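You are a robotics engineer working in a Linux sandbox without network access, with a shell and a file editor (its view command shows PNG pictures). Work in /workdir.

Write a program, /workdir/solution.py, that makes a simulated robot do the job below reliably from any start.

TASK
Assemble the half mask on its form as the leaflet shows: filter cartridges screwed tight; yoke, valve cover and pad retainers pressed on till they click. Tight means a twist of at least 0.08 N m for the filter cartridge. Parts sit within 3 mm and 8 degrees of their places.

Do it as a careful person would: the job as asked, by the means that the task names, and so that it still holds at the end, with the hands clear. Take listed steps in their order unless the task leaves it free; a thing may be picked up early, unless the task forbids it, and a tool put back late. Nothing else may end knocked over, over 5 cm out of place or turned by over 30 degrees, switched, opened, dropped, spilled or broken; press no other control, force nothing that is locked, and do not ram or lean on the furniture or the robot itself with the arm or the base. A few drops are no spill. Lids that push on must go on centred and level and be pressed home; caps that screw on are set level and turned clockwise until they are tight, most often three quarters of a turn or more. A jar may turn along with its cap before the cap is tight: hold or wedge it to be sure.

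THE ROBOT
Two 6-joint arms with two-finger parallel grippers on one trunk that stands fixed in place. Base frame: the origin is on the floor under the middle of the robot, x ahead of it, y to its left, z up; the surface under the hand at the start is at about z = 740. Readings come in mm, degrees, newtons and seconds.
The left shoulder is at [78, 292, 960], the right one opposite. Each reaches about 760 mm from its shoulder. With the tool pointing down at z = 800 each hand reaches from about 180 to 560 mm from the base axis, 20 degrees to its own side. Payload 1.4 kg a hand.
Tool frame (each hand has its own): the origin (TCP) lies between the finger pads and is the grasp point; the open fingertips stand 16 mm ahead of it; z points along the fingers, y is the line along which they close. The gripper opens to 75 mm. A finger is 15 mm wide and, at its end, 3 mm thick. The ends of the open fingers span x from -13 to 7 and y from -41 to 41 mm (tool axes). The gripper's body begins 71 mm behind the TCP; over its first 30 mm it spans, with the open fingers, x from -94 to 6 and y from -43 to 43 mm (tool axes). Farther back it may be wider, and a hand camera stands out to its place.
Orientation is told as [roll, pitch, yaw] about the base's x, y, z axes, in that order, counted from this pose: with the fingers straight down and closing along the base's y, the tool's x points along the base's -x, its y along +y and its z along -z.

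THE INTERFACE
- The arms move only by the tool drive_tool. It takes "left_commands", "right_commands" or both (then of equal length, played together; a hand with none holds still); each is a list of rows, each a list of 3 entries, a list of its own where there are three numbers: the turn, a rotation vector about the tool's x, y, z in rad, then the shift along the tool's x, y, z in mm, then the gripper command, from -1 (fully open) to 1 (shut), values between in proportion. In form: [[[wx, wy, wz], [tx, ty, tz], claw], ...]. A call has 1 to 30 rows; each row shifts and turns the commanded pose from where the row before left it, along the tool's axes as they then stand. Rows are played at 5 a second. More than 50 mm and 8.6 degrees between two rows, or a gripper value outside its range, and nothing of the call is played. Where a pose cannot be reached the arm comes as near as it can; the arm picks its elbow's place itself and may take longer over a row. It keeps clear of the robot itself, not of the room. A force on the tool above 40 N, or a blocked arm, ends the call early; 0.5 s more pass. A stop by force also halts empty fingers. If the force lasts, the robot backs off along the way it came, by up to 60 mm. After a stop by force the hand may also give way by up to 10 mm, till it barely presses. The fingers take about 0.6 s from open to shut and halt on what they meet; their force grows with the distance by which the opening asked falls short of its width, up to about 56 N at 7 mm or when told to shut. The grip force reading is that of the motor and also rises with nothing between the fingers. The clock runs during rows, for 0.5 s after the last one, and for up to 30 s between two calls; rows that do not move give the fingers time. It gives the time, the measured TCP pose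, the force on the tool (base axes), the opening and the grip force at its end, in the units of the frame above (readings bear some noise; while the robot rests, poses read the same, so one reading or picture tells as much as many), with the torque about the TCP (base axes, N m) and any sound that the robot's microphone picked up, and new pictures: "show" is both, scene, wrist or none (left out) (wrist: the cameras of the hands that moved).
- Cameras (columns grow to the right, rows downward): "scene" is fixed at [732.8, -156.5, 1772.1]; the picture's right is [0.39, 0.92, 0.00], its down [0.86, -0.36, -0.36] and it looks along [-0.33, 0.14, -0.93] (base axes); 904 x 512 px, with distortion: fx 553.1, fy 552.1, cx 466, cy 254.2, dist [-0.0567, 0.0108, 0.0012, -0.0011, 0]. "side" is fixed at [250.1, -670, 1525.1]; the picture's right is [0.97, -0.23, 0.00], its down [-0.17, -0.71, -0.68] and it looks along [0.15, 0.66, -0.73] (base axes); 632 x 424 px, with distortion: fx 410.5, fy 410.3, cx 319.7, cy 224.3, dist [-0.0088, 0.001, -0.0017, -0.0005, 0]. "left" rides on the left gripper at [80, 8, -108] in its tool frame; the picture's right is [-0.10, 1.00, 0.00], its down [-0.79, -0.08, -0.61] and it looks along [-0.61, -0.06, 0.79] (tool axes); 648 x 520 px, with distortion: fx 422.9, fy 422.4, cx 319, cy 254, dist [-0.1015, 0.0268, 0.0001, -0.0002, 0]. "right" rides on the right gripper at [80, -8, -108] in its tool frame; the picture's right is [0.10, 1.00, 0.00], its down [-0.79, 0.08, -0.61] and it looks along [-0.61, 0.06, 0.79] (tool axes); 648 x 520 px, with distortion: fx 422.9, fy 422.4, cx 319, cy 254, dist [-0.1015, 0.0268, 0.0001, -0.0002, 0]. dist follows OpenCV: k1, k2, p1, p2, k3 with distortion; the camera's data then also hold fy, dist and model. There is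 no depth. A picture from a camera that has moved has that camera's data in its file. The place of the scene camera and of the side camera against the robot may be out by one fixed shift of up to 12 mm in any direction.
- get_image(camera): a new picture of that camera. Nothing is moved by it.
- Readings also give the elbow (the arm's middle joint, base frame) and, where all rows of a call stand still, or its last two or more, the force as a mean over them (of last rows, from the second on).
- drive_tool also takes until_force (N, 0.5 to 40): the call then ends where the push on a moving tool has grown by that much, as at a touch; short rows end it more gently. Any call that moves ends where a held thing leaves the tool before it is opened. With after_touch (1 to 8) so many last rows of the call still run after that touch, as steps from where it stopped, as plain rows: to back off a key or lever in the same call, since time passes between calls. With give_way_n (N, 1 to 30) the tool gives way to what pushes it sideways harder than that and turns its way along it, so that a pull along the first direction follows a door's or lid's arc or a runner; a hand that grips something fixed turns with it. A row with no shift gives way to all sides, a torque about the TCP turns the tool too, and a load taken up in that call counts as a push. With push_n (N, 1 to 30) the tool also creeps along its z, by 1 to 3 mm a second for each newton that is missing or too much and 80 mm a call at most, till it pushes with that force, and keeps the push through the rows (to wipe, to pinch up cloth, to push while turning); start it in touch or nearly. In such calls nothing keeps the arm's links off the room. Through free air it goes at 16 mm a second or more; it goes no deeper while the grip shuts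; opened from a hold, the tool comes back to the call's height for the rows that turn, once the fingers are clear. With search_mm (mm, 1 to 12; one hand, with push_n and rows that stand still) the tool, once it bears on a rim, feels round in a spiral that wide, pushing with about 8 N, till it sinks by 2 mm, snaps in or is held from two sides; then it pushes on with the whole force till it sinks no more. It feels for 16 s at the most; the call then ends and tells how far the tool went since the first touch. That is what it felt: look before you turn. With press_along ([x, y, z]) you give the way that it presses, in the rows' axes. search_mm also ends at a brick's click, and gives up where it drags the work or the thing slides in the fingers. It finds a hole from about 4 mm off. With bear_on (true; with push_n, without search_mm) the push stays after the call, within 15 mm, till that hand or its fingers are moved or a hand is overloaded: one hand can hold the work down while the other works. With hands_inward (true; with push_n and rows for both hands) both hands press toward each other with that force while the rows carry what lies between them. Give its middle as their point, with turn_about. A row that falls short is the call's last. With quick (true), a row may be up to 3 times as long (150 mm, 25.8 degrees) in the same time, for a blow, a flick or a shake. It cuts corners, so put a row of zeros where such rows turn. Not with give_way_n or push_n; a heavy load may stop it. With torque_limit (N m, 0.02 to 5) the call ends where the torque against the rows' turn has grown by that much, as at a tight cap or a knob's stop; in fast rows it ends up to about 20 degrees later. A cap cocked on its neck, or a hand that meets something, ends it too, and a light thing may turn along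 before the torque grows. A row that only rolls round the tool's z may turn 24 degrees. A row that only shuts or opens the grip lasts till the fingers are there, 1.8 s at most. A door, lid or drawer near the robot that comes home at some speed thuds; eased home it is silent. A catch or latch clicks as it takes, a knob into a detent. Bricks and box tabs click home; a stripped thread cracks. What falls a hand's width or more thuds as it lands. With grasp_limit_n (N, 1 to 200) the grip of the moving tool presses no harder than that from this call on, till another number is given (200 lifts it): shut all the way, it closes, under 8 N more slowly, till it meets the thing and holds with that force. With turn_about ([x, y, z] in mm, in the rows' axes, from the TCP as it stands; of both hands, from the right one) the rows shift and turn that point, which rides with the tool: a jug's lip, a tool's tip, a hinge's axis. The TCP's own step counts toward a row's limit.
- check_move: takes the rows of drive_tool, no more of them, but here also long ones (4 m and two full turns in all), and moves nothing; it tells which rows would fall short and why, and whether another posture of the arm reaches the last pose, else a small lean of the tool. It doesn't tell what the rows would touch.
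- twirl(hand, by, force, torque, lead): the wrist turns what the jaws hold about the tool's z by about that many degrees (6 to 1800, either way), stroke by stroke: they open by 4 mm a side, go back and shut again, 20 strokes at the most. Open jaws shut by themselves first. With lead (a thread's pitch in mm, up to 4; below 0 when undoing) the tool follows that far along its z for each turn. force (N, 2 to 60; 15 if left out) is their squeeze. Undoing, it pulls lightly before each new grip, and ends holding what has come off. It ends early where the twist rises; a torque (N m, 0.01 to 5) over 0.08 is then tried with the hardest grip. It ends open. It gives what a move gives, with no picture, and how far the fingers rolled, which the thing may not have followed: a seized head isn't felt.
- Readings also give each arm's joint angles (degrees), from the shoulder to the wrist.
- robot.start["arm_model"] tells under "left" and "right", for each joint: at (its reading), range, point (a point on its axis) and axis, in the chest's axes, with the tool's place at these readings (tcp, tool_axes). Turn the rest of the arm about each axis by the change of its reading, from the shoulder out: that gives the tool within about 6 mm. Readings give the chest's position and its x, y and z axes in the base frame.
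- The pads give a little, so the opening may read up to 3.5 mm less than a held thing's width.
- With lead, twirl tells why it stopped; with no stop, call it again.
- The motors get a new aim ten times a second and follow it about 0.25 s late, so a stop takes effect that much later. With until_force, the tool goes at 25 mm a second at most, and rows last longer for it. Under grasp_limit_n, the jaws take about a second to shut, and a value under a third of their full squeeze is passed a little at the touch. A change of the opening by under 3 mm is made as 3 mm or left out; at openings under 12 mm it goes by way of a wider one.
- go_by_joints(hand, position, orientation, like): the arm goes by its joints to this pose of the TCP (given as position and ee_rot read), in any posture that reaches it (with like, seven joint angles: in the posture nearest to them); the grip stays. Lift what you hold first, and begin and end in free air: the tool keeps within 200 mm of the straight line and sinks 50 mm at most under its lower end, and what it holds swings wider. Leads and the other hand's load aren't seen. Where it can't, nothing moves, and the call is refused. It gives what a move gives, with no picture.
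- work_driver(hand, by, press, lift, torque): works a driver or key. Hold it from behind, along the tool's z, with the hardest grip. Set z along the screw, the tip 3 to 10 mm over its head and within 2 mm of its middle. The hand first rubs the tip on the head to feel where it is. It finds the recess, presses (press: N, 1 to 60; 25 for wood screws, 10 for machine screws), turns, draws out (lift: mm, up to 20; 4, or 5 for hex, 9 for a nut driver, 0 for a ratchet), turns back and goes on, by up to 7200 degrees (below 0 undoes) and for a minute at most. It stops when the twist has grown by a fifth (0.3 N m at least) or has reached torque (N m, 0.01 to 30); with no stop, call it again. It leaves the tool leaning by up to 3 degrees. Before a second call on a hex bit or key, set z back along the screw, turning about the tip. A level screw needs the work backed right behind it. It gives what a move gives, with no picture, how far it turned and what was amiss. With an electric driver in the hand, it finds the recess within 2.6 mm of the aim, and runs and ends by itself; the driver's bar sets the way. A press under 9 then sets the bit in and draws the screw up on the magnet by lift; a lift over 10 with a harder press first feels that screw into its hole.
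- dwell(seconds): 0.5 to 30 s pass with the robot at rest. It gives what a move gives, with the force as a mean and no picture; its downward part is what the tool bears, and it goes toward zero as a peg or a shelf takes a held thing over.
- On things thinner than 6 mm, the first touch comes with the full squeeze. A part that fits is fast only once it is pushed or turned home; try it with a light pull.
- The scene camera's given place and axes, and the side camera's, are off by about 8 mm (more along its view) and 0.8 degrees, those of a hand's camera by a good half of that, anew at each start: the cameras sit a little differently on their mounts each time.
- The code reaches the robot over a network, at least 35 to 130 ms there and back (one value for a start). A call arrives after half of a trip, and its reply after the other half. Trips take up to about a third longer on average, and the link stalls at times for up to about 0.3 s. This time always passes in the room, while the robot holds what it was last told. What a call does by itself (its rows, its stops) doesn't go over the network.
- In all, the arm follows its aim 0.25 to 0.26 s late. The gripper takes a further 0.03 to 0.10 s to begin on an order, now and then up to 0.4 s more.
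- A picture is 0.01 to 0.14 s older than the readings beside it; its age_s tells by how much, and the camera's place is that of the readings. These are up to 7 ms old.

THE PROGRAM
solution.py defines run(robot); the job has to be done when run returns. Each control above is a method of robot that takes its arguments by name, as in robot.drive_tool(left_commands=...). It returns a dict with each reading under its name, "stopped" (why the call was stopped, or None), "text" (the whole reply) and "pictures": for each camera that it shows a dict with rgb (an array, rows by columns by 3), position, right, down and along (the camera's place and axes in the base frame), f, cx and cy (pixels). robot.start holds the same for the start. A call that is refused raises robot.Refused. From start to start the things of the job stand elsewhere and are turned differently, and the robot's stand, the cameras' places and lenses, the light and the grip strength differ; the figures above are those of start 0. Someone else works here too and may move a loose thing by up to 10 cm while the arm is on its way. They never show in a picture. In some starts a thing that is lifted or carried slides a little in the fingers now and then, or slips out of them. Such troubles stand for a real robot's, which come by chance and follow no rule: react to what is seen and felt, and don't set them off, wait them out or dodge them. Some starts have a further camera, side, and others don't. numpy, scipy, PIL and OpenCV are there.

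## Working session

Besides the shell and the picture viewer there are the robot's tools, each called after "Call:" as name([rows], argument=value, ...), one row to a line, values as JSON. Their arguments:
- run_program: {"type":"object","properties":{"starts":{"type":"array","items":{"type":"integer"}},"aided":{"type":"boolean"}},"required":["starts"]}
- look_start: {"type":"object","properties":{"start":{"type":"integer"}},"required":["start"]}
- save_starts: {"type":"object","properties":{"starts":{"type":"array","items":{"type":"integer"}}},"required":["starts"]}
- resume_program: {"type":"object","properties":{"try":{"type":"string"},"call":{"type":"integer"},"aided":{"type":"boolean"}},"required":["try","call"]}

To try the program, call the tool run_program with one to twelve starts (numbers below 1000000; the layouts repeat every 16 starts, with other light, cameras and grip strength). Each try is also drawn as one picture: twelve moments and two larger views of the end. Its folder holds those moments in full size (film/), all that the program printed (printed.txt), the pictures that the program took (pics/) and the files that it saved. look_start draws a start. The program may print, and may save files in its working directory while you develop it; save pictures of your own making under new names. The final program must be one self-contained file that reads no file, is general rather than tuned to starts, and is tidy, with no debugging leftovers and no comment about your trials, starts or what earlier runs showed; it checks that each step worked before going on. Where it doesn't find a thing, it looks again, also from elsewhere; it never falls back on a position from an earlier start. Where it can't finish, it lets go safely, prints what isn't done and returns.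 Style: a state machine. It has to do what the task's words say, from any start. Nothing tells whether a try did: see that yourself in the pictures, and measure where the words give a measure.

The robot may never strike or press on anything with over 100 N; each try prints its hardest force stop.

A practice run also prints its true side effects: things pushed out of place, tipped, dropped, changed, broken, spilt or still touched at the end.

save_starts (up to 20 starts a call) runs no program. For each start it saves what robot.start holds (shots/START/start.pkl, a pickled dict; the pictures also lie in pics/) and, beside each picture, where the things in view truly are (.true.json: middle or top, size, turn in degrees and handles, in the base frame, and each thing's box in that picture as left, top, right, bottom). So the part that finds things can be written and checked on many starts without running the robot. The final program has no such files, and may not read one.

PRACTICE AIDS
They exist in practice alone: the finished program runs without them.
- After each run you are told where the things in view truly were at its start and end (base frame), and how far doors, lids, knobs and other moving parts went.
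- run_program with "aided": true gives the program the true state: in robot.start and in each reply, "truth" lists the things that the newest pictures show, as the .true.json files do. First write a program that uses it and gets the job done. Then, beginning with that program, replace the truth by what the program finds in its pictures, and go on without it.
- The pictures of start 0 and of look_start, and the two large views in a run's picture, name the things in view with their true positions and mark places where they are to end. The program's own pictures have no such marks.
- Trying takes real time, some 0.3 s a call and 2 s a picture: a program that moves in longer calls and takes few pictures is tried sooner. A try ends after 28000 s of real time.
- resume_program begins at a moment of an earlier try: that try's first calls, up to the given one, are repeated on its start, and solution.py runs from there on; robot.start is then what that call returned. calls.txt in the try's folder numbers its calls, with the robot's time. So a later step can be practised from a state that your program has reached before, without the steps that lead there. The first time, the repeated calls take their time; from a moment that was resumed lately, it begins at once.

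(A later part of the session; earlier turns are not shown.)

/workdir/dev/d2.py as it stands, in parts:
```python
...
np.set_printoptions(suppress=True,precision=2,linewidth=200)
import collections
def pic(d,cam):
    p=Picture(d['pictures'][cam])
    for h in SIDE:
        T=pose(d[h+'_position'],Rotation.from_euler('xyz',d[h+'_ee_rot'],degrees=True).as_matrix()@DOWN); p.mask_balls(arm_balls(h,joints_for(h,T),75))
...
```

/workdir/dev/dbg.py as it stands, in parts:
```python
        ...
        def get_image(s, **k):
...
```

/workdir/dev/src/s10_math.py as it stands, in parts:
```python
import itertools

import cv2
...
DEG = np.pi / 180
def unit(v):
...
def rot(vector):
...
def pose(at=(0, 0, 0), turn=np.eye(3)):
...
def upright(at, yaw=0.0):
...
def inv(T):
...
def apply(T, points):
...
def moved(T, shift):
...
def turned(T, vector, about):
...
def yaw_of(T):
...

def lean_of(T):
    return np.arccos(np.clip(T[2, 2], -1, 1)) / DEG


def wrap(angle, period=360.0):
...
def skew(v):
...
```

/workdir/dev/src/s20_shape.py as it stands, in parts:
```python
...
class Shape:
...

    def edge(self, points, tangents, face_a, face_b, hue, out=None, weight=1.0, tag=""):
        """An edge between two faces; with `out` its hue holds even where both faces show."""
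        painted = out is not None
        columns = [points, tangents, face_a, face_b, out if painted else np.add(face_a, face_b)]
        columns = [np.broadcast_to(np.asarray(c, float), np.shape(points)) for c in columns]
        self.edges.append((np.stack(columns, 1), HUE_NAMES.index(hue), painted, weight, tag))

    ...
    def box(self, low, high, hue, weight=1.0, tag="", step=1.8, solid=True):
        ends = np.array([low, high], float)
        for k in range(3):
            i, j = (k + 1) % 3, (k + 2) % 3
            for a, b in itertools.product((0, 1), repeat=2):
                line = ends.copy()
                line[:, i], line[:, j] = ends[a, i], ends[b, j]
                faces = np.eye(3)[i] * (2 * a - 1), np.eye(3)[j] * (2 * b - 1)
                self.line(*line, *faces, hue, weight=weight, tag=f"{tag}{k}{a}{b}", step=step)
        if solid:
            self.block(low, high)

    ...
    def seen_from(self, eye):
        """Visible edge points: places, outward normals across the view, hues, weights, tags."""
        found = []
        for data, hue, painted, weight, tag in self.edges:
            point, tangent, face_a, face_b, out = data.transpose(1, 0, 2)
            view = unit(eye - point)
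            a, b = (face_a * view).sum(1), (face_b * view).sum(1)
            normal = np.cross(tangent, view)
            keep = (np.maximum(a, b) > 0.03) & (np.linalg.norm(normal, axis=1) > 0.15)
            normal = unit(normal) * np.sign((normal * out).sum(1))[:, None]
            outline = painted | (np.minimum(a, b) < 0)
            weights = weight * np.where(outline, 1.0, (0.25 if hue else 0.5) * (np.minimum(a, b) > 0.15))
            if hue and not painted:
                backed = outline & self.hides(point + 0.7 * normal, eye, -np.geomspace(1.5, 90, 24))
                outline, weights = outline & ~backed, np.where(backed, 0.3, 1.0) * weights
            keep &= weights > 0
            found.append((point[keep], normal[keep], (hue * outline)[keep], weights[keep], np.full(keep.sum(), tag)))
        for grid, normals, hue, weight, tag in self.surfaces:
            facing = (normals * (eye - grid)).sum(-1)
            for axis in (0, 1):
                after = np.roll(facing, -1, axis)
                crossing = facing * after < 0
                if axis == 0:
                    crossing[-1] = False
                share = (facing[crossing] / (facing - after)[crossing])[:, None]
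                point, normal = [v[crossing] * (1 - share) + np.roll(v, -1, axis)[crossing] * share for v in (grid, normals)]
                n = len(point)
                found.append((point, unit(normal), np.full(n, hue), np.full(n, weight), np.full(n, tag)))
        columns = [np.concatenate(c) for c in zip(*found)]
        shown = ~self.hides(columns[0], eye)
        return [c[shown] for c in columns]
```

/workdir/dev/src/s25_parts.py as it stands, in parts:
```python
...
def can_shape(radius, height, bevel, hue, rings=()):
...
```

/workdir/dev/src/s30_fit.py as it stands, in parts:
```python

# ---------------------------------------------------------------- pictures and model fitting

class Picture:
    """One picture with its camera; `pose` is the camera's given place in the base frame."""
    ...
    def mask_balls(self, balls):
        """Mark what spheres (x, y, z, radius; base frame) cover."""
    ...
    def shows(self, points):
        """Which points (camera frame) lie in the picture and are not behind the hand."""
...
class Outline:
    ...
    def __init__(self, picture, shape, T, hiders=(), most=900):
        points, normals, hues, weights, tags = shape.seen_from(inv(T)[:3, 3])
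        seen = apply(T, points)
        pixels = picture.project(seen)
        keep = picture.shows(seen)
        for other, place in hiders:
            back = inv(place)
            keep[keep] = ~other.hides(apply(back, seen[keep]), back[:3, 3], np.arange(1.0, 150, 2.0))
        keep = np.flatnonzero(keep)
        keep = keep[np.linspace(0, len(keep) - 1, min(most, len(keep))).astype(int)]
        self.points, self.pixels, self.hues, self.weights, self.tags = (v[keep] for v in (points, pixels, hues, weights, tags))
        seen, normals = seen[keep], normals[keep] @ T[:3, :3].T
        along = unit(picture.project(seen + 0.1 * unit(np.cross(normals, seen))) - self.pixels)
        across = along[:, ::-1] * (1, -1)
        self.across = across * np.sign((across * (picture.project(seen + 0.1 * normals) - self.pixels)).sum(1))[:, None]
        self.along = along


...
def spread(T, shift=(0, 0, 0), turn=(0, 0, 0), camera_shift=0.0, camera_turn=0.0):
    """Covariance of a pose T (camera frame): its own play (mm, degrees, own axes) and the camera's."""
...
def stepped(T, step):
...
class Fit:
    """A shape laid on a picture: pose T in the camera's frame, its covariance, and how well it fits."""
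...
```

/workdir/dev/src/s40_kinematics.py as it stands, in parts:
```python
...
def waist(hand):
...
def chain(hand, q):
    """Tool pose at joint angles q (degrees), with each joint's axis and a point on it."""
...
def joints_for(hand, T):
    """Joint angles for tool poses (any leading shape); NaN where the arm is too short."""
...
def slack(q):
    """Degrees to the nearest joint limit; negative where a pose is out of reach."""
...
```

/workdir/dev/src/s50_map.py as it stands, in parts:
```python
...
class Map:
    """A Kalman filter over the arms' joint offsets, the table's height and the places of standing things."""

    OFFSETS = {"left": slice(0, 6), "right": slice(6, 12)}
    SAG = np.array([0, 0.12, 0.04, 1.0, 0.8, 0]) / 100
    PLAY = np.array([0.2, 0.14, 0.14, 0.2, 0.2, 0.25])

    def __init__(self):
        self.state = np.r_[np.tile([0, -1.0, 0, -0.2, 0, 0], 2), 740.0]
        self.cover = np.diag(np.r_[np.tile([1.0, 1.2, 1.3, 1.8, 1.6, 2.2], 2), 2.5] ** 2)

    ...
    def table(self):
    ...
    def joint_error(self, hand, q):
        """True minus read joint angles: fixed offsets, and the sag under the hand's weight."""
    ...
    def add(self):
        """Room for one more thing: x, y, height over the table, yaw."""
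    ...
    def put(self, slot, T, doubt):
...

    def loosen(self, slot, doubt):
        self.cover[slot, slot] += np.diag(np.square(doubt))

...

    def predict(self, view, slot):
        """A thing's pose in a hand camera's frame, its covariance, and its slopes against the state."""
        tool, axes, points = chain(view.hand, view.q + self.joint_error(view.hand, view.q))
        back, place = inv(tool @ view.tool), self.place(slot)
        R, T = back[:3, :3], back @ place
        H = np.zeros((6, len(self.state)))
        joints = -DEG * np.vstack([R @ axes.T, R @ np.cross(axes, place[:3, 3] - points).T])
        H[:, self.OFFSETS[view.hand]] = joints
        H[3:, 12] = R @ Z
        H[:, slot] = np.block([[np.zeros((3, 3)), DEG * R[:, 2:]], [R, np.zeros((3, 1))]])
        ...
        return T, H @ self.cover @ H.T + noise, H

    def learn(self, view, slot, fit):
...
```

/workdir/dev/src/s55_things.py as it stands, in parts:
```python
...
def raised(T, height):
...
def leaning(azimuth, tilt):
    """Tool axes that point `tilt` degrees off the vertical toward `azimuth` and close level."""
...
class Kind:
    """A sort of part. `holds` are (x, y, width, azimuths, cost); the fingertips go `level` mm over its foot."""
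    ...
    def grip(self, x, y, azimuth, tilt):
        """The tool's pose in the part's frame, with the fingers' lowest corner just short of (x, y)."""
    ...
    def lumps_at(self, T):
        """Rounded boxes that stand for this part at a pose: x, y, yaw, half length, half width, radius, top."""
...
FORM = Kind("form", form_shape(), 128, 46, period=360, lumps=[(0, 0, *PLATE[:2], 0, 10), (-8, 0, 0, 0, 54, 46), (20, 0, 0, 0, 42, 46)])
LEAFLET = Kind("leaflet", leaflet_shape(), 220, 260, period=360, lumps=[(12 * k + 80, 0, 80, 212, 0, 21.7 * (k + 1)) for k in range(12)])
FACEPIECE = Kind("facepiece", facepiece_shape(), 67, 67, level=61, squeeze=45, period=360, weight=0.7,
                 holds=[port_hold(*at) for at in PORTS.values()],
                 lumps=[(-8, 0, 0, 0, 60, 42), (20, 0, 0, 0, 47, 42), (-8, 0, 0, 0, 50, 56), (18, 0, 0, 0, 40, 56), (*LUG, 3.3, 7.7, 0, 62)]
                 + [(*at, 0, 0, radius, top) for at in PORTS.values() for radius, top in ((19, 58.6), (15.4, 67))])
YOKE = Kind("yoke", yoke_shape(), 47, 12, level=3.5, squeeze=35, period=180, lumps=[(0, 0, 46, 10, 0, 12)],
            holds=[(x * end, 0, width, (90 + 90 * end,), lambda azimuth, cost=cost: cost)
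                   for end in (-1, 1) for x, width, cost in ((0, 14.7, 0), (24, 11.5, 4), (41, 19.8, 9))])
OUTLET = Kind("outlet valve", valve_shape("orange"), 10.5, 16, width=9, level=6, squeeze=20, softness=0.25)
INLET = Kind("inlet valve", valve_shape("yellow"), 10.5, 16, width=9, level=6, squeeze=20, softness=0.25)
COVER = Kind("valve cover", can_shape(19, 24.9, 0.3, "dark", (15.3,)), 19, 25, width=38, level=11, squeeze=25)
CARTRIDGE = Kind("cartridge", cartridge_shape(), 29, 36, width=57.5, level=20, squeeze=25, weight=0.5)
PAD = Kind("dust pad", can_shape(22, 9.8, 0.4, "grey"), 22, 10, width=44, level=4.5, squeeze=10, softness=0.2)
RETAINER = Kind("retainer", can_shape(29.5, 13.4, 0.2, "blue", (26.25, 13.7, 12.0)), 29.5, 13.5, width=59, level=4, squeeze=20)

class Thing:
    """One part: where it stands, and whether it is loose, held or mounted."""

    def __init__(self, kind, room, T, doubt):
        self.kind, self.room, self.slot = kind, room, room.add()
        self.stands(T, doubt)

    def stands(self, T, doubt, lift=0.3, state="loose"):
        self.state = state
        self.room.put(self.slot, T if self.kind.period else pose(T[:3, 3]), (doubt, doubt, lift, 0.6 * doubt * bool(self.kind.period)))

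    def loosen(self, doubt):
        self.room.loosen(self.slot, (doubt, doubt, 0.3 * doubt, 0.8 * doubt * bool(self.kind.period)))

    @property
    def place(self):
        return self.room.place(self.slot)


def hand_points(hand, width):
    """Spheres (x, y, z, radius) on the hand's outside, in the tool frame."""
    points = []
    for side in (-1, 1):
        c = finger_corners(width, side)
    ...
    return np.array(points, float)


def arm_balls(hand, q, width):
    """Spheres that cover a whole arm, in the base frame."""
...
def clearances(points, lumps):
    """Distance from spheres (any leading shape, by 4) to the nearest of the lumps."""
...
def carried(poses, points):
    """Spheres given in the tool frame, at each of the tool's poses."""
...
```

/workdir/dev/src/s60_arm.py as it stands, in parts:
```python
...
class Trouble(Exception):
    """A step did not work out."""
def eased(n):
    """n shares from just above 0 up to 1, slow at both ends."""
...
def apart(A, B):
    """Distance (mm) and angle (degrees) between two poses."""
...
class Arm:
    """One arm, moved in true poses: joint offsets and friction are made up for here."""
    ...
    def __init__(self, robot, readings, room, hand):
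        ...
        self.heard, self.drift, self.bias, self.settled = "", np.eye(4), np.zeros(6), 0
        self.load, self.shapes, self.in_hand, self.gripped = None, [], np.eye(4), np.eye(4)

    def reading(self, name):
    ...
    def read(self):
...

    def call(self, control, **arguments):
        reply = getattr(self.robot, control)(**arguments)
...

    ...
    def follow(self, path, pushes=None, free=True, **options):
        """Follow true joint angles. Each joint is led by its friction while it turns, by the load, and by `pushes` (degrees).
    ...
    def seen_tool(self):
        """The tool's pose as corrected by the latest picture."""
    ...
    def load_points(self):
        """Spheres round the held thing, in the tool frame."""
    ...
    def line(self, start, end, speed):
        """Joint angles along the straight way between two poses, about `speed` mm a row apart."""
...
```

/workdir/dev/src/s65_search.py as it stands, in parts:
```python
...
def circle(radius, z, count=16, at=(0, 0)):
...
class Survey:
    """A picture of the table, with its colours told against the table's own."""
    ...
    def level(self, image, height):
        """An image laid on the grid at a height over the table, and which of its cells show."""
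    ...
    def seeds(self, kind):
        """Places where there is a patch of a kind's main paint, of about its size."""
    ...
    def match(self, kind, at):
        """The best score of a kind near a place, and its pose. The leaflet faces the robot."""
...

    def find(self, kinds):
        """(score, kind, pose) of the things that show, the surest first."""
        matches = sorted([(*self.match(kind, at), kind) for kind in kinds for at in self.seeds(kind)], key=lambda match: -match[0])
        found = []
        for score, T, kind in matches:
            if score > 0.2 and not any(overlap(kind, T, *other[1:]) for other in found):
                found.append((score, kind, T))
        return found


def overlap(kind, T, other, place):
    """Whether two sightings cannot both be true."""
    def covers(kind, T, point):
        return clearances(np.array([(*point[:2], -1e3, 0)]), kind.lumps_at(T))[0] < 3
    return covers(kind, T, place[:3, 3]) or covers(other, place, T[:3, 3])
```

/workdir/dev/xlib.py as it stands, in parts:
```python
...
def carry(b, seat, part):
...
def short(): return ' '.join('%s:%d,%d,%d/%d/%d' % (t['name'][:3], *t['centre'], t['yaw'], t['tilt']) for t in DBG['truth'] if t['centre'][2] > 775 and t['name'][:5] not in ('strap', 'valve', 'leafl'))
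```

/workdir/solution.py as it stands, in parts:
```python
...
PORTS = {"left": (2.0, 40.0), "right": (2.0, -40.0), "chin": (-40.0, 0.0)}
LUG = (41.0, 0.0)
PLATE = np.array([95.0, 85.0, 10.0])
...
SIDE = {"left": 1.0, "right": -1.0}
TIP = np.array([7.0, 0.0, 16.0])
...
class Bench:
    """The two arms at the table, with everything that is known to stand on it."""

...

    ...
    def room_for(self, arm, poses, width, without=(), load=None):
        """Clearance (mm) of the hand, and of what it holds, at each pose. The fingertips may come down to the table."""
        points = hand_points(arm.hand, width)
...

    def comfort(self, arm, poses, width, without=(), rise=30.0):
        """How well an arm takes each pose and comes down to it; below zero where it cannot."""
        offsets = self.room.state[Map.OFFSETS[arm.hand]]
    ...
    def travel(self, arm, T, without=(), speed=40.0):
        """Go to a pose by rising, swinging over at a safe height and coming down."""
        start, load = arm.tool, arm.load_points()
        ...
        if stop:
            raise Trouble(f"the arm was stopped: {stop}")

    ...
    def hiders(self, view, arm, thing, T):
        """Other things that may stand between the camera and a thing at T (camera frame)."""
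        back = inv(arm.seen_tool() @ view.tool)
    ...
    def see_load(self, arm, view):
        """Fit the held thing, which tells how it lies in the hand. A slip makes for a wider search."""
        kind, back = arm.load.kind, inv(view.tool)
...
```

```bash
cd /workdir/dev; cp -r src src_v1; python - <<'E'
import re
s=open('src/s20_shape.py').read()
s=s.replace(', tag=""','').replace(', weight, tag)',', weight)').replace(', weight, tag))',', weight))').replace(', tag=f"{tag}{k}{a}{b}"','').replace('weight, tag in','weight in')
s=s.replace(', np.full(keep.sum(), tag)))','))').replace(', np.full(n, tag)))','))').replace('hues, weights, tags."""','hues and weights."""')
assert 'tag' not in s, re.findall('.*tag.*',s)
open('src/s20_shape.py','w').write(s)
s=open('src/s30_fit.py').read()
s=s.replace('weights, tags = shape','weights = shape').replace('self.weights, self.tags = (v[keep] for v in (points, pixels, hues, weights, tags))','self.weights = (v[keep] for v in (points, pixels, hues, weights))')
open('src/s30_fit.py','w').write(s)

s=open('src/s50_map.py').read()
s=s.replace('''over the arms' joint offsets, the table's height and the places of standing things."""''','''over the arms' joint offsets, the table's height, the scene camera's error and the places of standing things."""''')
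s=s.replace('''    SAG =''','''    SCENE = slice(13, 19)
    SAG =''')
s=s.replace("2), 740.0]","2), 740.0, np.zeros(6)]").replace("2), 2.5] ** 2)","2), 2.5, np.repeat((0.7 * DEG, 9), 3)] ** 2)")
s=s.replace('''    def loosen(self, slot''','''    def tie_to_scene(self, slot, camera):
        """A place read from the scene camera's picture shares that camera's error."""
        ray = self.place(slot)[:3, 3] - camera[:3, 3]
        slopes = np.eye(len(self.state))
        slopes[slot, self.SCENE][:2] = (np.eye(3) - np.outer(ray, Z) / ray[2])[:2] @ np.c_[-skew(ray), np.eye(3)]
        self.cover = slopes @ self.cover @ slopes.T

    def loosen(self, slot''')
open('src/s50_map.py','w').write(s)

s=open('src/s55_things.py').read()
old=s[s.index("class Thing:"):s.index("def hand_points")]
new='''class Thing:
    """One part: where it stands, and whether it is missing, loose, held or fixed."""

    def __init__(self, kind, room):
        self.kind, self.room, self.slot, self.state = kind, room, room.add(), "missing"

    def stands(self, T, doubt, lift=0.3, state="loose"):
        self.state = state
        self.room.put(self.slot, T if self.kind.period else pose(T[:3, 3]), (doubt, doubt, lift, 0.8 * doubt * bool(self.kind.period)))

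    def loosen(self, doubt, lift=0.0):
        self.room.loosen(self.slot, (doubt, doubt, lift, 0.8 * doubt * bool(self.kind.period)))

    @property
    def place(self):
        return self.room.place(self.slot)

    @property
    def standing(self):
        return self.state in ("loose", "fixed")


'''
s=s.replace(old,new)
s=s.replace('can_shape(22, 9.8, 0.4, "grey"), 22, 10, width=44, level=4.5, squeeze=10, softness=0.2)','can_shape(22, 9.8, 0.4, "any"), 22, 10, width=44, level=4.5, squeeze=8, softness=0.35)')
open('src/s55_things.py','w').write(s)
E
cat > src/s70_bench.py <<'E'


# ---------------------------------------------------------------- looking, reaching and carrying

class Bench:
    """The two arms at the table, with everything that is known to stand on it."""

    STAND = (0, 0, 0, 168, 435, 0, 858)
    CRUISE = 82.0

    def __init__(self, robot, kinds):
        self.robot, self.room = robot, Map()
        readings = dict(robot.start)
        self.arms = {hand: Arm(robot, readings, self.room, hand) for hand in SIDE}
        self.things, self.clutter, self.mirages = [Thing(kind, self.room) for kind in kinds], [self.STAND], []

    def all(self, kind, *states):
        return [thing for thing in self.things if thing.kind is kind and (thing.state in states or not states)]

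    # ---- free space

    def lumps(self, without=()):
        return np.vstack([self.clutter] + [t.kind.lumps_at(t.place) for t in self.things if t.standing and t not in without])

    def room_for(self, arm, poses, width, without=(), load=None):
        """Clearance (mm) of the hand, and of what it holds, at each pose. The fingertips may come down to the table."""
        points = hand_points(arm.hand, width)
        spheres = carried(poses, points if load is None else np.vstack([points, load]))
        lumps = self.lumps(without)
        middle, size = poses[:, :2, 3].mean(0), np.ptp(poses[:, :2, 3], axis=0).max() + 260
        near = np.hypot(*(lumps[:, :2] - middle).T) < size + np.hypot(*lumps[:, 3:5].T) + lumps[:, 5]
        lumps = np.vstack([self.STAND, lumps[near]])
        gaps = np.concatenate([clearances(part, lumps).min(-1) for part in np.array_split(spheres, len(poses) // 60 + 1)])
        upper = points[:, 2] < -30
        return np.minimum(gaps, (spheres[:, :len(points)][:, upper, 2] - points[upper, 3]).min(-1) - self.room.table)

    def comfort(self, arm, poses, width, without=(), rise=30.0):
        """How well an arm takes each pose and comes down to it; below zero where it cannot."""
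        above = poses.copy()
        above[:, 2, 3] += rise
        free = np.minimum(arm.slack(poses), arm.slack(above) + 1.5) - 2
        score, fit = np.full(len(poses), -99.0), free > 0
        if fit.any():
            gap = np.minimum(self.room_for(arm, poses[fit], width, without), self.room_for(arm, above[fit], width, without)) - 3
            least, roll = np.minimum(free[fit], gap * 1.5), joints_for(arm.hand, poses[fit])[:, 5]
            score[fit] = np.where(least > 0, 1 + 14 * np.tanh(least / 14) + 4 * np.exp(-(roll / 60) ** 2), -99)
        return score

    def travel(self, arm, T, without=(), speed=40.0):
        """Go to a pose by rising, swinging over at a safe height and coming down."""
        start, load = arm.tool, arm.load_points()
        points = np.vstack([hand_points(arm.hand, arm.width), load])

        def via(end, height, inward):
            spheres = carried(end, points)
            lift = Z * max(0.0, self.room.table + height - (spheres[:, 2] - spheres[:, 3]).min())
            out = unit((end[:3, 3] - waist(arm.hand)) * (1, 1, 0))
            options = [turned(moved(end, lift - out * inward), np.cross(out, Z) * lean * DEG, end[:3, 3] + lift) for lean in (0, 15, 30)]
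            options += [moved(end, lift - out * back) for back in (15, 30, 60, 100)]
            return next((V for V in options if arm.slack(V) > 0.5), None)

        best = (-np.inf, None)
        for height, inward in itertools.product((self.CRUISE, 125, 160, 200), (0, -40, 50)):
            first, last = via(start, height, inward), via(T, height, inward)
            if first is None or last is None:
                continue
            qa, qb = joints_for(arm.hand, first), joints_for(arm.hand, last)
            over = qa + (qb - qa) * eased(int(max(apart(first, last)[0], 5 * np.abs(qb - qa).max()) / speed * 1.3) + 1)[:, None]
            up = arm.line(start, first, 25)
            path = np.vstack([up, over, arm.line(last, T, 25)])
            if np.isnan(path).any():
                continue
            poses = np.array([chain(arm.hand, q)[0] for q in path])
            if arm.slack(poses).min() < min(0, arm.slack(start) - 1, arm.slack(T) - 1):
                continue
            ends = self.room_for(arm, np.array([start, T]), arm.width, without, load)
            wanted = np.min([gap - 2 + 0.15 * np.linalg.norm(poses[:, :3, 3] - end[:3, 3], axis=1) for gap, end in zip(ends, (start, T))], 0)
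            spheres = carried(poses[len(up):][:len(over)], points)
            margin = min((self.room_for(arm, poses, arm.width, without, load) - np.minimum(wanted, 22)).min(),
                         (spheres[..., 2] - spheres[..., 3]).min() - self.room.table - self.CRUISE + 10)
            best = max(best, (margin, path), key=lambda option: option[0])
            if margin >= 0:
                break
        if best[0] < -8:
            raise Trouble("there is no free way")
        arm.drift, arm.settled = np.eye(4), 0
        stop = arm.follow(best[1])
        if stop:
            raise Trouble(f"the arm was stopped: {stop}")

    def park(self, arm, aside=390):
        T = pose((225, aside * SIDE[arm.hand], 960), leaning(0, 5))
        if apart(arm.tool, T)[0] > 25:
            self.travel(arm, T)

    def use(self, arm):
        """An arm, with the other one out of its way."""
        self.park(next(other for other in self.arms.values() if other is not arm))
        return arm

    def nearest_arm(self, point):
        return self.arms["left" if point[1] > 0 else "right"]

    def look_at(self, arm, point, turn=0.0, distance=300.0):
        """Bring a hand's camera to face a point from about that far, and take a picture; None if it cannot."""
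        bearing = bearing_of(point - waist(arm.hand))
        options = [(leaning(bearing + turn * k, tilt), distance * far) for far in (1, 1.2, 1.5) for k in (1, 0.5, 0) for tilt in (5, 15, 25, -10, -25)]
        poses = np.array([pose(point - R @ (arm.eye[:3, 3] + far * np.array([-0.45, 0, 0.89])), R) for R, far in options])
        usable = (arm.slack(poses) > 6) & (self.room_for(arm, poses, 75) > 25) & (poses[:, 2, 3] > self.room.table + 95)
        if not usable.any():
            return None
        self.use(arm).grip(75)
        self.travel(arm, poses[usable.argmax()])
        return arm.view()

    # ---- sight

    def hiders(self, view, arm, thing, T):
        """Other things that may stand between the camera and a thing at T (camera frame)."""
        back = inv(arm.seen_tool() @ view.tool)
        others = [(t.kind, back @ t.place) for t in self.things if t is not thing and t.standing and t.kind.shape.solids]
        if arm.load and arm.load is not thing:
            others.append((arm.load.kind, inv(view.tool) @ arm.in_hand))

        def in_the_way(kind, place):
            (a, ra), (b, rb) = [(apply(P, Z * k.height / 2), np.hypot(k.radius, k.height / 2)) for k, P in ((kind, place), (thing.kind, T))]
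            da, db = np.linalg.norm(a), np.linalg.norm(b)
            return da - ra < db + rb and np.arccos(np.clip(a @ b / da / db, -1, 1)) < ra / da + rb / db

        return [(kind.shape, place) for kind, place in others if in_the_way(kind, place)]

    def fit(self, arm, view, thing, turn=0.0):
        """Fit a standing thing in a hand's picture, near where the map has it."""
        T, S, _ = self.room.predict(view, thing.slot)
        reach = int(np.clip(3 * np.sqrt(S[3, 3] + S[4, 4]) * view.focal[0] / max(T[2, 3], 60), 6, 70))
        return Fit(view, thing.kind.shape, T @ upright((0, 0, 0), turn), S, reach, self.hiders(view, arm, thing, T))

    def see(self, arm, view, thing):
        """A good fit of a standing thing, which also corrects the map and the arm's drift; else None."""
        fit = self.fit(arm, view, thing)
        if fit.score < (0.42 if thing.state == "fixed" else 0.55) or fit.count < 20 or fit.surprise > 6:
            return None
        self.room.learn(view, thing.slot, fit)
        arm.drift = thing.place @ inv(fit.T) @ inv(self.room.camera(view))
        return fit

    def see_anew(self, arm, view, thing):
        """See a loose thing that may have been shifted a little, or whose turn may have been misjudged."""
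        thing.loosen(4)
        if thing.kind.period and self.fit(arm, view, thing).score < 0.62:
            place = thing.place
            thing.stands(place, 10)
            turn = max(np.arange(0, thing.kind.period, 20), key=lambda turn: self.fit(arm, view, thing, turn).score)
            thing.stands(place @ upright((0, 0, 0), turn), 10)
        return self.see(arm, view, thing)

    def see_all(self, arm, view):
        """See whatever stands well inside a picture, the largest first."""
        for thing in sorted((t for t in self.things if t.standing and t.kind is not LEAFLET), key=lambda t: -t.kind.radius):
            seen = apply(inv(self.room.camera(view)) @ thing.place, circle(0.7 * thing.kind.radius, 0))
            if view.shows(seen).mean() > 0.7 and seen[:, 2].mean() < 450:
                self.see(arm, view, thing)

    def see_load(self, arm, view):
        """Fit the held thing, which tells how it lies in the hand. A slip makes for a wider search."""
        kind, back = arm.load.kind, inv(view.tool)
        hiders, best = self.hiders(view, arm, arm.load, back @ arm.in_hand), None
        for guess, shift, turn in ((arm.gripped, 0.7, 2), (arm.in_hand, 2, 5), (arm.in_hand, 5, 10)):
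            T = back @ guess
            S = spread(T, shift, np.multiply((1, 1, bool(kind.period)), turn))
            fits = [Fit(view, shape, T, S, int(7 * shift), hiders, back @ arm.in_hand, (7, 4, 3) if shift < 1 else (12, 8, 5, 3)) for shape in arm.shapes]
            fit, shape = max(zip(fits, arm.shapes), key=lambda pair: pair[0].score)
            if fit.count >= 15 and fit.score > (best.score + 0.06 if best else 0.5):
                best, arm.shapes = fit, [shape]
                if shift > 1:
                    arm.gripped = view.tool @ fit.T
            if best and best.score > 0.62 and best.surprise < 3:
                break
        if best:
            arm.in_hand = view.tool @ best.T
        return best

    # ---- finding

    def pictures(self):
        """Ever more pictures of the table: the scene camera's with the arms here and there, then the hands'."""
        for aside in (390, 170):
            for arm in self.arms.values():
                self.park(arm, aside)
            picture = Picture(self.robot.get_image(camera="scene")["pictures"]["scene"])
            picture.pose = stepped(picture.pose, self.room.state[Map.SCENE])
            for arm in self.arms.values():
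                picture.mask_balls(arm_balls(arm.hand, arm.q, arm.width))
            yield picture
        for y, x in itertools.product((420, 140, -140, -420), (360, 620)):
            view = self.look_at(self.nearest_arm((x, y)), np.array([x, y, self.room.table]), distance=380)
            if view:
                view.pose = self.room.camera(view)
                yield view

    def survey(self, needed):
        """Find the things that are not fixed yet; look on from elsewhere while one of the `needed` kinds is short."""
        sought, sightings = [t for t in self.things if t.state in ("missing", "loose")], []
        kinds = list(dict.fromkeys(t.kind for t in sought))
        for count, picture in enumerate(self.pictures()):
            survey = Survey(picture, self.room.table)
            sightings = distinct(sightings + [s for s in survey.find(kinds) if self.believable(s)])
            if count == 0 and len(self.clutter) == 1:
                first = survey
            sure = [s.kind for s in sightings if s.score > (0.45, 0.3, 0.25)[min(count, 2)]]
            if all(sure.count(kind) >= sum(t.kind is kind for t in sought) for kind in (kinds if count == 0 else needed)):
                break
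        for kind in kinds:
            things = [t for t in sought if t.kind is kind]
            self.assign(things, [s for s in sightings if s.kind is kind][:len(things)])
        if len(self.clutter) == 1:
            self.clutter += first.clutter([t for t in self.things if t.standing])

    def believable(self, sighting):
        at = sighting.place[:3, 3]
        fixtures = [t for t in self.things if t.state == "fixed" and t.kind in (FORM, LEAFLET)]
        return not any(covers(t.kind, t.place, at) for t in fixtures) and \
            sum(kind is sighting.kind and np.linalg.norm(spot - at) < 25 for kind, spot in self.mirages) < 2

    def assign(self, things, sightings):
        """Things that are sighted where the map has them stay; the others take the remaining sightings."""
        for thing in list(things):
            same = [s for s in sightings if thing.standing and apart(s.place, thing.place)[0] < 12]
            if same:
                things.remove(thing)
                sightings.remove(same[0])
        for thing, sighting in itertools.zip_longest(things, sightings):
            if sighting is None:
                thing.state = "missing"
            else:
                by_hand = sighting.picture.tool is not None
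                thing.stands(sighting.place, 12 if by_hand else 4, state="fixed" if thing.kind in (FORM, LEAFLET) else "loose")
                if not by_hand:
                    self.room.tie_to_scene(thing.slot, sighting.picture.pose)
E
python - <<'E'
s=open('src/s65_search.py').read()
old=s[s.index("    def find(self"):]
new='''    def find(self, kinds):
        matches = [Sighting(*self.match(kind, at), kind, self.picture) for kind in kinds for at in self.seeds(kind)]
        return [sighting for sighting in matches if sighting.score > 0.2]

    def clutter(self, things):
        """Lumps for whatever else lies on the table near these things."""
        bare, shown = self.level(self.paints["table"], 0)
        taken = cv2.blur(((bare < 0.05) & shown).astype(np.float32), (5, 5))[::5, ::5] > 0.6
        cells = self.GRID[::5, ::5][taken]
        points = np.c_[cells, np.full(len(cells), -1e3), np.zeros(len(cells))]
        gaps = [(clearances(points, t.kind.lumps_at(t.place)), 15 + 0.7 * t.kind.height) for t in things]
        keep = np.all([gap > own for gap, own in gaps], 0) & np.any([gap < 170 for gap, _ in gaps], 0)
        return [(x, y, 0, 0, 0, 12, self.table + 28) for x, y in cells[keep]] + [Bench.STAND]


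Sighting = collections.namedtuple("Sighting", "score place kind picture")


def covers(kind, T, point):
    """Whether a point lies well within the footprint of a thing at T."""
    return clearances(np.array([(*point[:2], -1e3, 0)]), kind.lumps_at(T))[0] < 10 - 0.1 * kind.radius


def distinct(sightings):
    """The sightings that no surer one contradicts, the surest first."""
    kept = []
    for new in sorted(sightings, key=lambda sighting: -sighting.score):
        if not any(covers(a.kind, a.place, b.place[:3, 3]) for old in kept for a, b in ((old, new), (new, old))):
            kept.append(new)
    return kept
'''
s=s.replace(old,new).replace(" for x, y in cells[keep]] + [Bench.STAND]"," for x, y in cells[keep]]")
open('src/s65_search.py','w').write(s)
s=open('src/s70_bench.py').read()
s=s.replace("[self.STAND], []\n","None, []\n").replace("np.vstack([self.clutter] + [t.kind","np.vstack([self.STAND] + (self.clutter or []) + [t.kind")
s=s.replace('''            if count == 0 and len(self.clutter) == 1:
                first = survey
''','''            first = first or survey
''').replace('''sought, sightings = [t for t in self.things if t.state in ("missing", "loose")], []''','''sought, sightings, first = [t for t in self.things if t.state in ("missing", "loose")], [], None''')
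s=s.replace('''        if len(self.clutter) == 1:
            self.clutter += first''','''        if self.clutter is None:
            self.clutter = first''')
open('src/s70_bench.py','w').write(s)
s=open('src/s10_math.py').read()
s=s.replace("import itertools\n","import collections\nimport enum\nimport itertools\n").replace('''def lean_of(T):''','''def bearing_of(v):
    return np.arctan2(v[1], v[0]) / DEG


def lean_of(T):''')
open('src/s10_math.py','w').write(s)
s=open('src/s50_map.py').read()
s=s.replace('''    def predict(self''','''    def camera(self, view):
        """Where a hand's camera truly was for a picture."""
        return chain(view.hand, view.q + self.joint_error(view.hand, view.q))[0] @ view.tool

    def predict(self''')
open('src/s50_map.py','w').write(s)
s=open('src/s60_arm.py').read()
s=s.replace('''    def call(self''','''    def slack(self, poses):
        """Degrees from the nearest joint limit at each true pose."""
        return slack(joints_for(self.hand, poses) - self.room.state[Map.OFFSETS[self.hand]])

    def call(self''')
open('src/s60_arm.py','w').write(s)
E
cat > src/s80_plan.py <<'E'


# ---------------------------------------------------------------- choosing grips and ways

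class Seat:
    """Where a part belongs, in the frame of the thing that takes it (mm).

    `mouth` and `rest` are heights over the seat: where the two first meet, and where the part lies before it is made fast.
    A press-on part is pushed with the fingertips `span` apart."""

    def __init__(self, kind, base, at, mouth, rest=0.0, yaw=0.0, within=0.7, span=None, screwed=False, leans=(0,)):
        self.kind, self.base, self.local, self.mouth, self.rest = kind, base, upright(at, yaw), mouth, rest
        self.within, self.span, self.screwed, self.leans = within, span, screwed, leans
        self.part, self.done, self.troubles = None, False, 0

    @property
    def place(self):
        return self.base.part.place @ self.local


Carry = collections.namedtuple("Carry", "score arm grip spot", defaults=(-99.0, None, 0, None))


def opening(width):
    return min(75.0, width + 23)


def grip_comforts(bench, arm, thing, place, without=(), leans=(0,)):
    """The comfort of each of a thing's grips with it at `place`, or rolled about its own x by one of the `leans`."""
    kind, scores = thing.kind, np.full(len(thing.kind.grips), -99.0)
    for width, lean in itertools.product(np.unique(kind.widths), leans):
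        some = kind.widths == width
        poses = place @ pose(turn=rot(X * lean * DEG)) @ kind.grips[some]
        scores[some] = np.maximum(scores[some], bench.comfort(arm, poses, opening(width), [thing, *without]) - 0.4 * abs(lean))
    return scores


def arrivals(kind, comforts):
    """For each grip, the best comfort at a goal over the turns that make no difference to the part; `comforts` is given the turn."""
    if kind.period:
        return np.max([comforts(upright((0, 0, 0), turn)) for turn in np.arange(0, 360, kind.period)], 0)
    return np.tile(comforts(np.eye(4)).reshape(len(Kind.AROUND), -1).max(0), len(Kind.AROUND))


def best_carry(kind, takes, gives, steepness):
    """The best arm and grip from each arm's comforts at both ends; tilts over 30 degrees cost by `steepness`."""
    best = Carry()
    for arm in takes:
        take, give = takes[arm], gives[arm]
        score = np.minimum(take, give) + 0.25 * (take + give) - kind.costs - 0.12 * np.abs(kind.tilts - 12) - steepness * np.maximum(kind.tilts - 30, 0) ** 2
        score[np.minimum(take, give) < 0] = -99
        best = max(best, Carry(score.max(), arm, score.argmax()), key=lambda carry: carry.score)
    return best


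def free_spots(bench, thing, near):
    """Places on the bare table with room for a thing, the handiest first."""
    x, y = np.mgrid[280:481:25, -330:331:30].reshape(2, -1)
    gaps = clearances(np.c_[x, y, np.full(len(x), -1e3), np.full(len(x), thing.kind.radius)], bench.lumps([thing]))
    handy = np.minimum(gaps, 55) - 0.12 * np.abs(x - 380) - 0.08 * np.hypot(x - near[0], y - near[1]) - 0.1 * np.maximum(np.abs(y) - 120, 0)
    spots = []
    for k in np.argsort(-handy):
        if gaps[k] > 14 and all(np.hypot(x[k] - a, y[k] - b) > 70 for a, b, _ in spots):
            spots.append((x[k], y[k], bench.room.table))
    return spots


def plan_carry(bench, thing, seat):
    """The carry that brings a thing to its seat, or else to a spot on the table from which it will go there well."""
    kind, arms = thing.kind, bench.arms.values()
    takes = {arm: grip_comforts(bench, arm, thing, thing.place) for arm in arms}
    gives = {arm: arrivals(kind, lambda turn: grip_comforts(bench, arm, thing, seat.place @ turn, [seat.base.part], seat.leans)) for arm in arms}
    best, ideal = best_carry(kind, takes, gives, 0.04), best_carry(kind, gives, gives, 0.04).score
    if max(take.max() for take in takes.values()) < 0:
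        return best
    for at, yaw in itertools.product(free_spots(bench, thing, seat.place[:2, 3])[:5], np.arange(0, max(kind.period, 1), 30)):
        if best.score > min(12, ideal - 9):
            break
        spot = upright(at, yaw_of(seat.place) + wrap(yaw * 7 % max(kind.period, 1)))
        there = {arm: grip_comforts(bench, arm, thing, spot) for arm in arms}
        onward = best_carry(kind, there, gives, 0.04)
        first = best_carry(kind, takes, {arm: arrivals(kind, lambda turn: there[arm] if np.allclose(turn, np.eye(4)) else
                                                       grip_comforts(bench, arm, thing, spot @ turn)) for arm in arms}, 0.0)
        score = min(first.score + 6, onward.score - 5)
        if score > best.score:
            best = first._replace(score=score, spot=spot)
    return best


def plan_stance(bench, arm, goal, without, leans=(0,), any_turn=False):
    """How the held part is best turned and rolled as it comes down on a goal, given how it lies in the hand; None if it cannot."""
    kind = arm.load.kind
    turns = np.arange(0, 360, 5 if any_turn or not kind.period else kind.period)
    stances = np.array([upright((0, 0, 0), turn) @ pose(turn=rot(X * lean * DEG)) for lean in leans for turn in turns])
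    scores = bench.comfort(arm, goal @ stances @ inv(arm.in_hand), arm.width + 10, without) - 0.4 * np.repeat(np.abs(leans), len(turns))
    return stances[scores.argmax()] if scores.max() > -20 else None


def plan_push(bench, point, span, without, facing=None):
    """The arm and the tool's axes for pushing down on a point, as upright as can be; if given, near the azimuth `facing`."""
    best = (-np.inf, None, None)
    for arm in bench.arms.values():
        bearing = bearing_of(point - waist(arm.hand))
        azimuths = bearing + np.arange(-40, 41, 5)
        for tilt in np.arange(4, 50, 2):
            poses = np.array([pose(point - R @ TIP, R) for R in (leaning(azimuth, tilt) for azimuth in azimuths)])
            scores = np.minimum(bench.comfort(arm, poses, span, without, rise=20), 11) - 0.8 * tilt - 0.08 * np.abs(azimuths - bearing)
            if facing is not None:
                scores -= 0.6 * np.maximum(np.abs(wrap(azimuths - facing)) - 12, 0)
            best = max(best, (scores.max(), arm, poses[scores.argmax(), :3, :3]), key=lambda option: option[0])
    if best[0] < -90:
        raise Trouble("no hand can push there")
    return best[1:]


def plan_strokes(bench, thing):
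    """The arm, the tilt and the arc of azimuths (first, last) over which a cartridge is turned at one grip."""
    azimuths, best = np.arange(-120, 120, 3.0), (0, None)
    for arm, tilt in itertools.product(bench.arms.values(), np.arange(10, 46, 5)):
        poses = np.array([pose(thing.place[:3, 3]) @ thing.kind.grip(0, 0, azimuth, tilt) for azimuth in azimuths])
        arcs, count = ndimage.label(bench.comfort(arm, poses, 68, [thing], rise=10) > 7)
        for arc in (azimuths[arcs == k + 1] for k in range(count)):
            half = min(np.ptp(arc), 96) / 2
            best = max(best, (2 * half - 0.6 * tilt, arm, tilt, arc.mean() + half, arc.mean() - half), key=lambda option: option[0])
    if best[1] is None:
        raise Trouble("no hand can turn it")
    return best[1:]
E
cat > p1.py <<'E'
import sys,time; exec(open('d1.py').read().split("if __name__")[0])
NAMES = {'mask facepiece': FACEPIECE, 'strap yoke': YOKE, 'outlet valve': OUTLET, 'inlet valve': INLET, 'valve cover': COVER, 'filter cartridge': CARTRIDGE, 'dust pad': PAD, 'pad retainer': RETAINER}
FORMS={0:(554,-22),1:(545,-112),2:(556,-124),3:(553,-122),4:(545,-22),5:(545,170),6:(548,-120),7:(540,-170),8:(545,-3),9:(543,-128),10:(553,-70),11:(545,-172),12:(545,-14),13:(555,-75),14:(554,85),15:(552,-23)}
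LEAF={0:(700,95,2),1:(705,-140,0),2:(703,-85,-1),3:(728,-98,11),4:(715,58,6),5:(720,174,5),6:(728,-208,-8),7:(700,-120,4),8:(734,-60,10),9:(733,-151,1),10:(730,-140,6),11:(740,-235,-1),12:(690,64,1),13:(750,-122,-3),14:(708,140,0),15:(710,-4,-1)}
class R: pass
for s in map(int,sys.argv[1:]) if sys.argv[1:] else range(16):
    d,T=load(s); r=R(); r.start=d; T=[t for t in T if t['name'] in NAMES]
    b=Bench(r,[FORM,LEAFLET]+[NAMES[t['name']] for t in T]); b.things[0].stands(upright((*FORMS[s],740)),1,state='fixed'); b.things[1].stands(upright((*LEAF[s][:2],740),LEAF[s][2]),1,state='fixed')
    for th,t in zip(b.things[2:],T): th.stands(upright((*t['centre'][:2],740),t['yaw']+90*(th.kind is FACEPIECE)),1)
    out=[]; t0=time.time()
    for seat in leaflet_seats(b.things[0]):
        th=b.all(seat.kind,'loose')[0]; txt=seat.kind.name[:4]+' '
        for k in range(3):
            c=plan_carry(b,th,seat); txt+='%s%.0f/t%d'%(c.arm.hand[0].upper() if c.arm else '!!',c.score,th.kind.tilts[c.grip])
            if c.spot is None: break
            th.stands(c.spot,1); txt+='>'
        th.stands(raised(seat.place,seat.rest),1,state='fixed'); seat.part=th
        if seat.span: a,Rr=plan_push(b,apply(th.place,Z*th.kind.height),seat.span,[th,seat.base.part],0 if th.kind is YOKE else None); txt+=' p%s%d'%(a.hand[0],np.arccos(-Rr[2,2])/DEG+.5)
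        if seat.screwed: a,tl,a0,a1=plan_strokes(b,th); txt+=' s%s%d:%d'%(a.hand[0],tl,a0-a1)
        out.append(txt)
    print(s,'%.0fs'%(time.time()-t0),' | '.join(out),flush=True)
E
cat > src/s90_job.py <<'E'


# ---------------------------------------------------------------- the job

def leaflet_seats(form):
    """The seats in the leaflet's order."""
    stand = Seat(FORM, None, (0, 0, 0), 0)
    stand.part = form
    mask = Seat(FACEPIECE, stand, (0, 0, PLATE[2]), 16, within=1.2)
    sides = [PORTS["left"], PORTS["right"]]
    cartridges = [Seat(CARTRIDGE, mask, (*port, 57.6), 9, rest=6, within=0.5, screwed=True) for port in sides]
    return [mask,
            Seat(YOKE, mask, (*LUG, 52), 10.1, rest=1.2, yaw=90, within=0.6, span=21, leans=tuple(range(-20, 21, 4))),
            Seat(OUTLET, mask, (*PORTS["chin"], 62.8), 4.2),
            *[Seat(INLET, mask, (*port, 62.8), 4.2) for port in sides],
            Seat(COVER, mask, (*PORTS["chin"], 58.5), 8.4, rest=1.2, span=10),
            *cartridges,
            *[Seat(PAD, cartridge, (0, 0, 32), 4, within=0.8) for cartridge in cartridges],
            *[Seat(RETAINER, cartridge, (0, 0, 31.8), 5, rest=1.2, span=10) for cartridge in cartridges]]
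E
timeout 550 python p1.py
```

```text
0 4s face L25/t32 | yoke L8/t32 pr34 | outl L26/t29 | inle L25/t32 | inle L20/t38 | valv L25/t26 pr18 | cart R23/t35 sr40:96 | cart R22/t26 sl45:90 | dust R23/t35 | dust R24/t32 | reta R22/t35 pl28 | reta R24/t26 pr24
1 4s face L19/t38 | yoke !!-99/t-25 pr24 | outl L22/t38 | inle R25/t32 | inle !!-99/t-25 | valv R26/t14 pr8 | cart R25/t23 sr25:96 | cart R23/t17 sr20:93 | dust R26/t26 | dust R23/t17 | reta R24/t26 pr22 | reta R24/t20 pr16
2 4s face L14/t38>R19/t38 | yoke R14/t26 pr24 | outl R28/t17 | inle R25/t26 | inle R27/t20 | valv L17/t41 pr8 | cart R26/t26 sr25:96 | cart R23/t17 sr25:90 | dust R22/t26 | dust R26/t20 | reta R23/t29 pr22 | reta R24/t20 pr16
3 5s face R15/t41 | yoke L9/t44>R14/t23 pr24 | outl L19/t41 | inle L18/t41 | inle R19/t17 | valv R26/t17 pr8 | cart R26/t26 sr25:96 | cart R23/t17 sr25:93 | dust R26/t29 | dust R26/t20 | reta R24/t26 pr22 | reta R19/t50>R24/t20 pr16
4 4s face L17/t32 | yoke !!-99/t-25 pr32 | outl L26/t29 | inle L22/t35 | inle R25/t26 | valv L25/t26 pr16 | cart R22/t32 sr40:96 | cart R22/t23 sl45:96 | dust L24/t32 | dust R25/t26 | reta R22/t35 pl26 | reta !!-99/t-25 pr22
5 4s face L27/t17 | yoke L17/t26 pl20 | outl L25/t8 | inle L27/t17 | inle L26/t20 | valv L25/t32 pl4 | cart L19/t38 sl10:96 | cart L24/t17 sl15:96 | dust L26/t17 | dust L26/t26 | reta R20/t11>L25/t17 pl12 | reta R20/t17>L25/t20 pl16
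6 3s face L17/t41 | yoke R15/t20 pr24 | outl L20/t38 | inle R26/t23 | inle R27/t20 | valv R26/t14 pr8 | cart R25/t23 sr25:96 | cart R23/t17 sr20:93 | dust R26/t26 | dust R26/t20 | reta R16/t23 pr22 | reta R24/t20 pr16
7 6s face R22/t53>R27/t14 | yoke L12/t47>R17/t20 pr18 | outl R26/t32 | inle R26/t20 | inle R27/t14 | valv R27/t14 pr4 | cart R27/t20 sr15:96 | cart R23/t14 sr10:96 | dust R26/t23 | dust R26/t14 | reta R25/t20 pr16 | reta R21/t35 pr10
8 5s face L19/t53>R24/t32 | yoke L8/t35 pr34 | outl L26/t26 | inle L25/t29 | inle R25/t29 | valv L25/t23 pl20 | cart L23/t32 sr40:93 | cart R22/t26 sl40:93 | dust R22/t38 | dust R25/t29 | reta R22/t35 pl24 | reta R19/t47>R24/t26 pr24
9 3s face L17/t41 | yoke L11/t14>R16/t29 pr22 | outl L20/t38 | inle R25/t26 | inle R27/t17 | valv L20/t38 pr6 | cart R26/t23 sr20:96 | cart R23/t14 sr10:96 | dust R25/t32 | dust R26/t17 | reta R25/t23 pr20 | reta R24/t17 pr14
10 4s face L16/t38 | yoke L2/t35 pr28 | outl L24/t35 | inle L23/t35 | inle R26/t23 | valv R26/t20 pr14 | cart R25/t32 sr30:93 | cart R22/t20 sr40:87 | dust R24/t35 | dust R25/t23 | reta R24/t29 pr26 | reta R24/t23 pr20
11 5s face L18/t50>R26/t29 | yoke R16/t26 pr20 | outl R28/t14 | inle R18/t41 | inle L22/t41>R27/t14 | valv R27/t14 pr4 | cart R27/t20 sr15:96 | cart R23/t14 sr10:96 | dust R26/t23 | dust R13/t44 | reta R25/t20 pr16 | reta R24/t20 pr12
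12 4s face L24/t29 | yoke L10/t35 pr32 | outl R27/t26 | inle L25/t29 | inle R22/t23 | valv L24/t26 pr18 | cart R24/t35 sr40:96 | cart R22/t23 sl45:96 | dust R14/t44 | dust R24/t32 | reta R22/t35 pl26 | reta R24/t26 pr22
13 4s face L16/t-19>L21/t35 | yoke R13/t32 pr28 | outl L24/t35 | inle R25/t29 | inle R26/t23 | valv L23/t32 pr14 | cart R25/t32 sr30:93 | cart R23/t20 sr40:87 | dust R25/t32 | dust R25/t23 | reta R23/t29 pr26 | reta R24/t26 pr20
14 4s face L24/t20 | yoke L14/t32 pl28 | outl L22/t47>L27/t20 | inle L26/t23 | inle L23/t35 | valv L26/t17 pl12 | cart R20/t17>L25/t23 sl40:90 | cart R17/t53>L22/t26 sl30:96 | dust L25/t29 | dust L24/t29 | reta L24/t23 pl18 | reta R18/t38 pl26
15 4s face R22/t26 | yoke L8/t32 pr32 | outl L26/t29 | inle L20/t50>L25/t32 | inle L21/t38 | valv !!-99/t-25 pr18 | cart R19/t53>R24/t35 sr40:96 | cart R22/t26 sl45:90 | dust R23/t35 | dust R25/t29 | reta R22/t35 pl28 | reta R24/t26 pr24
```

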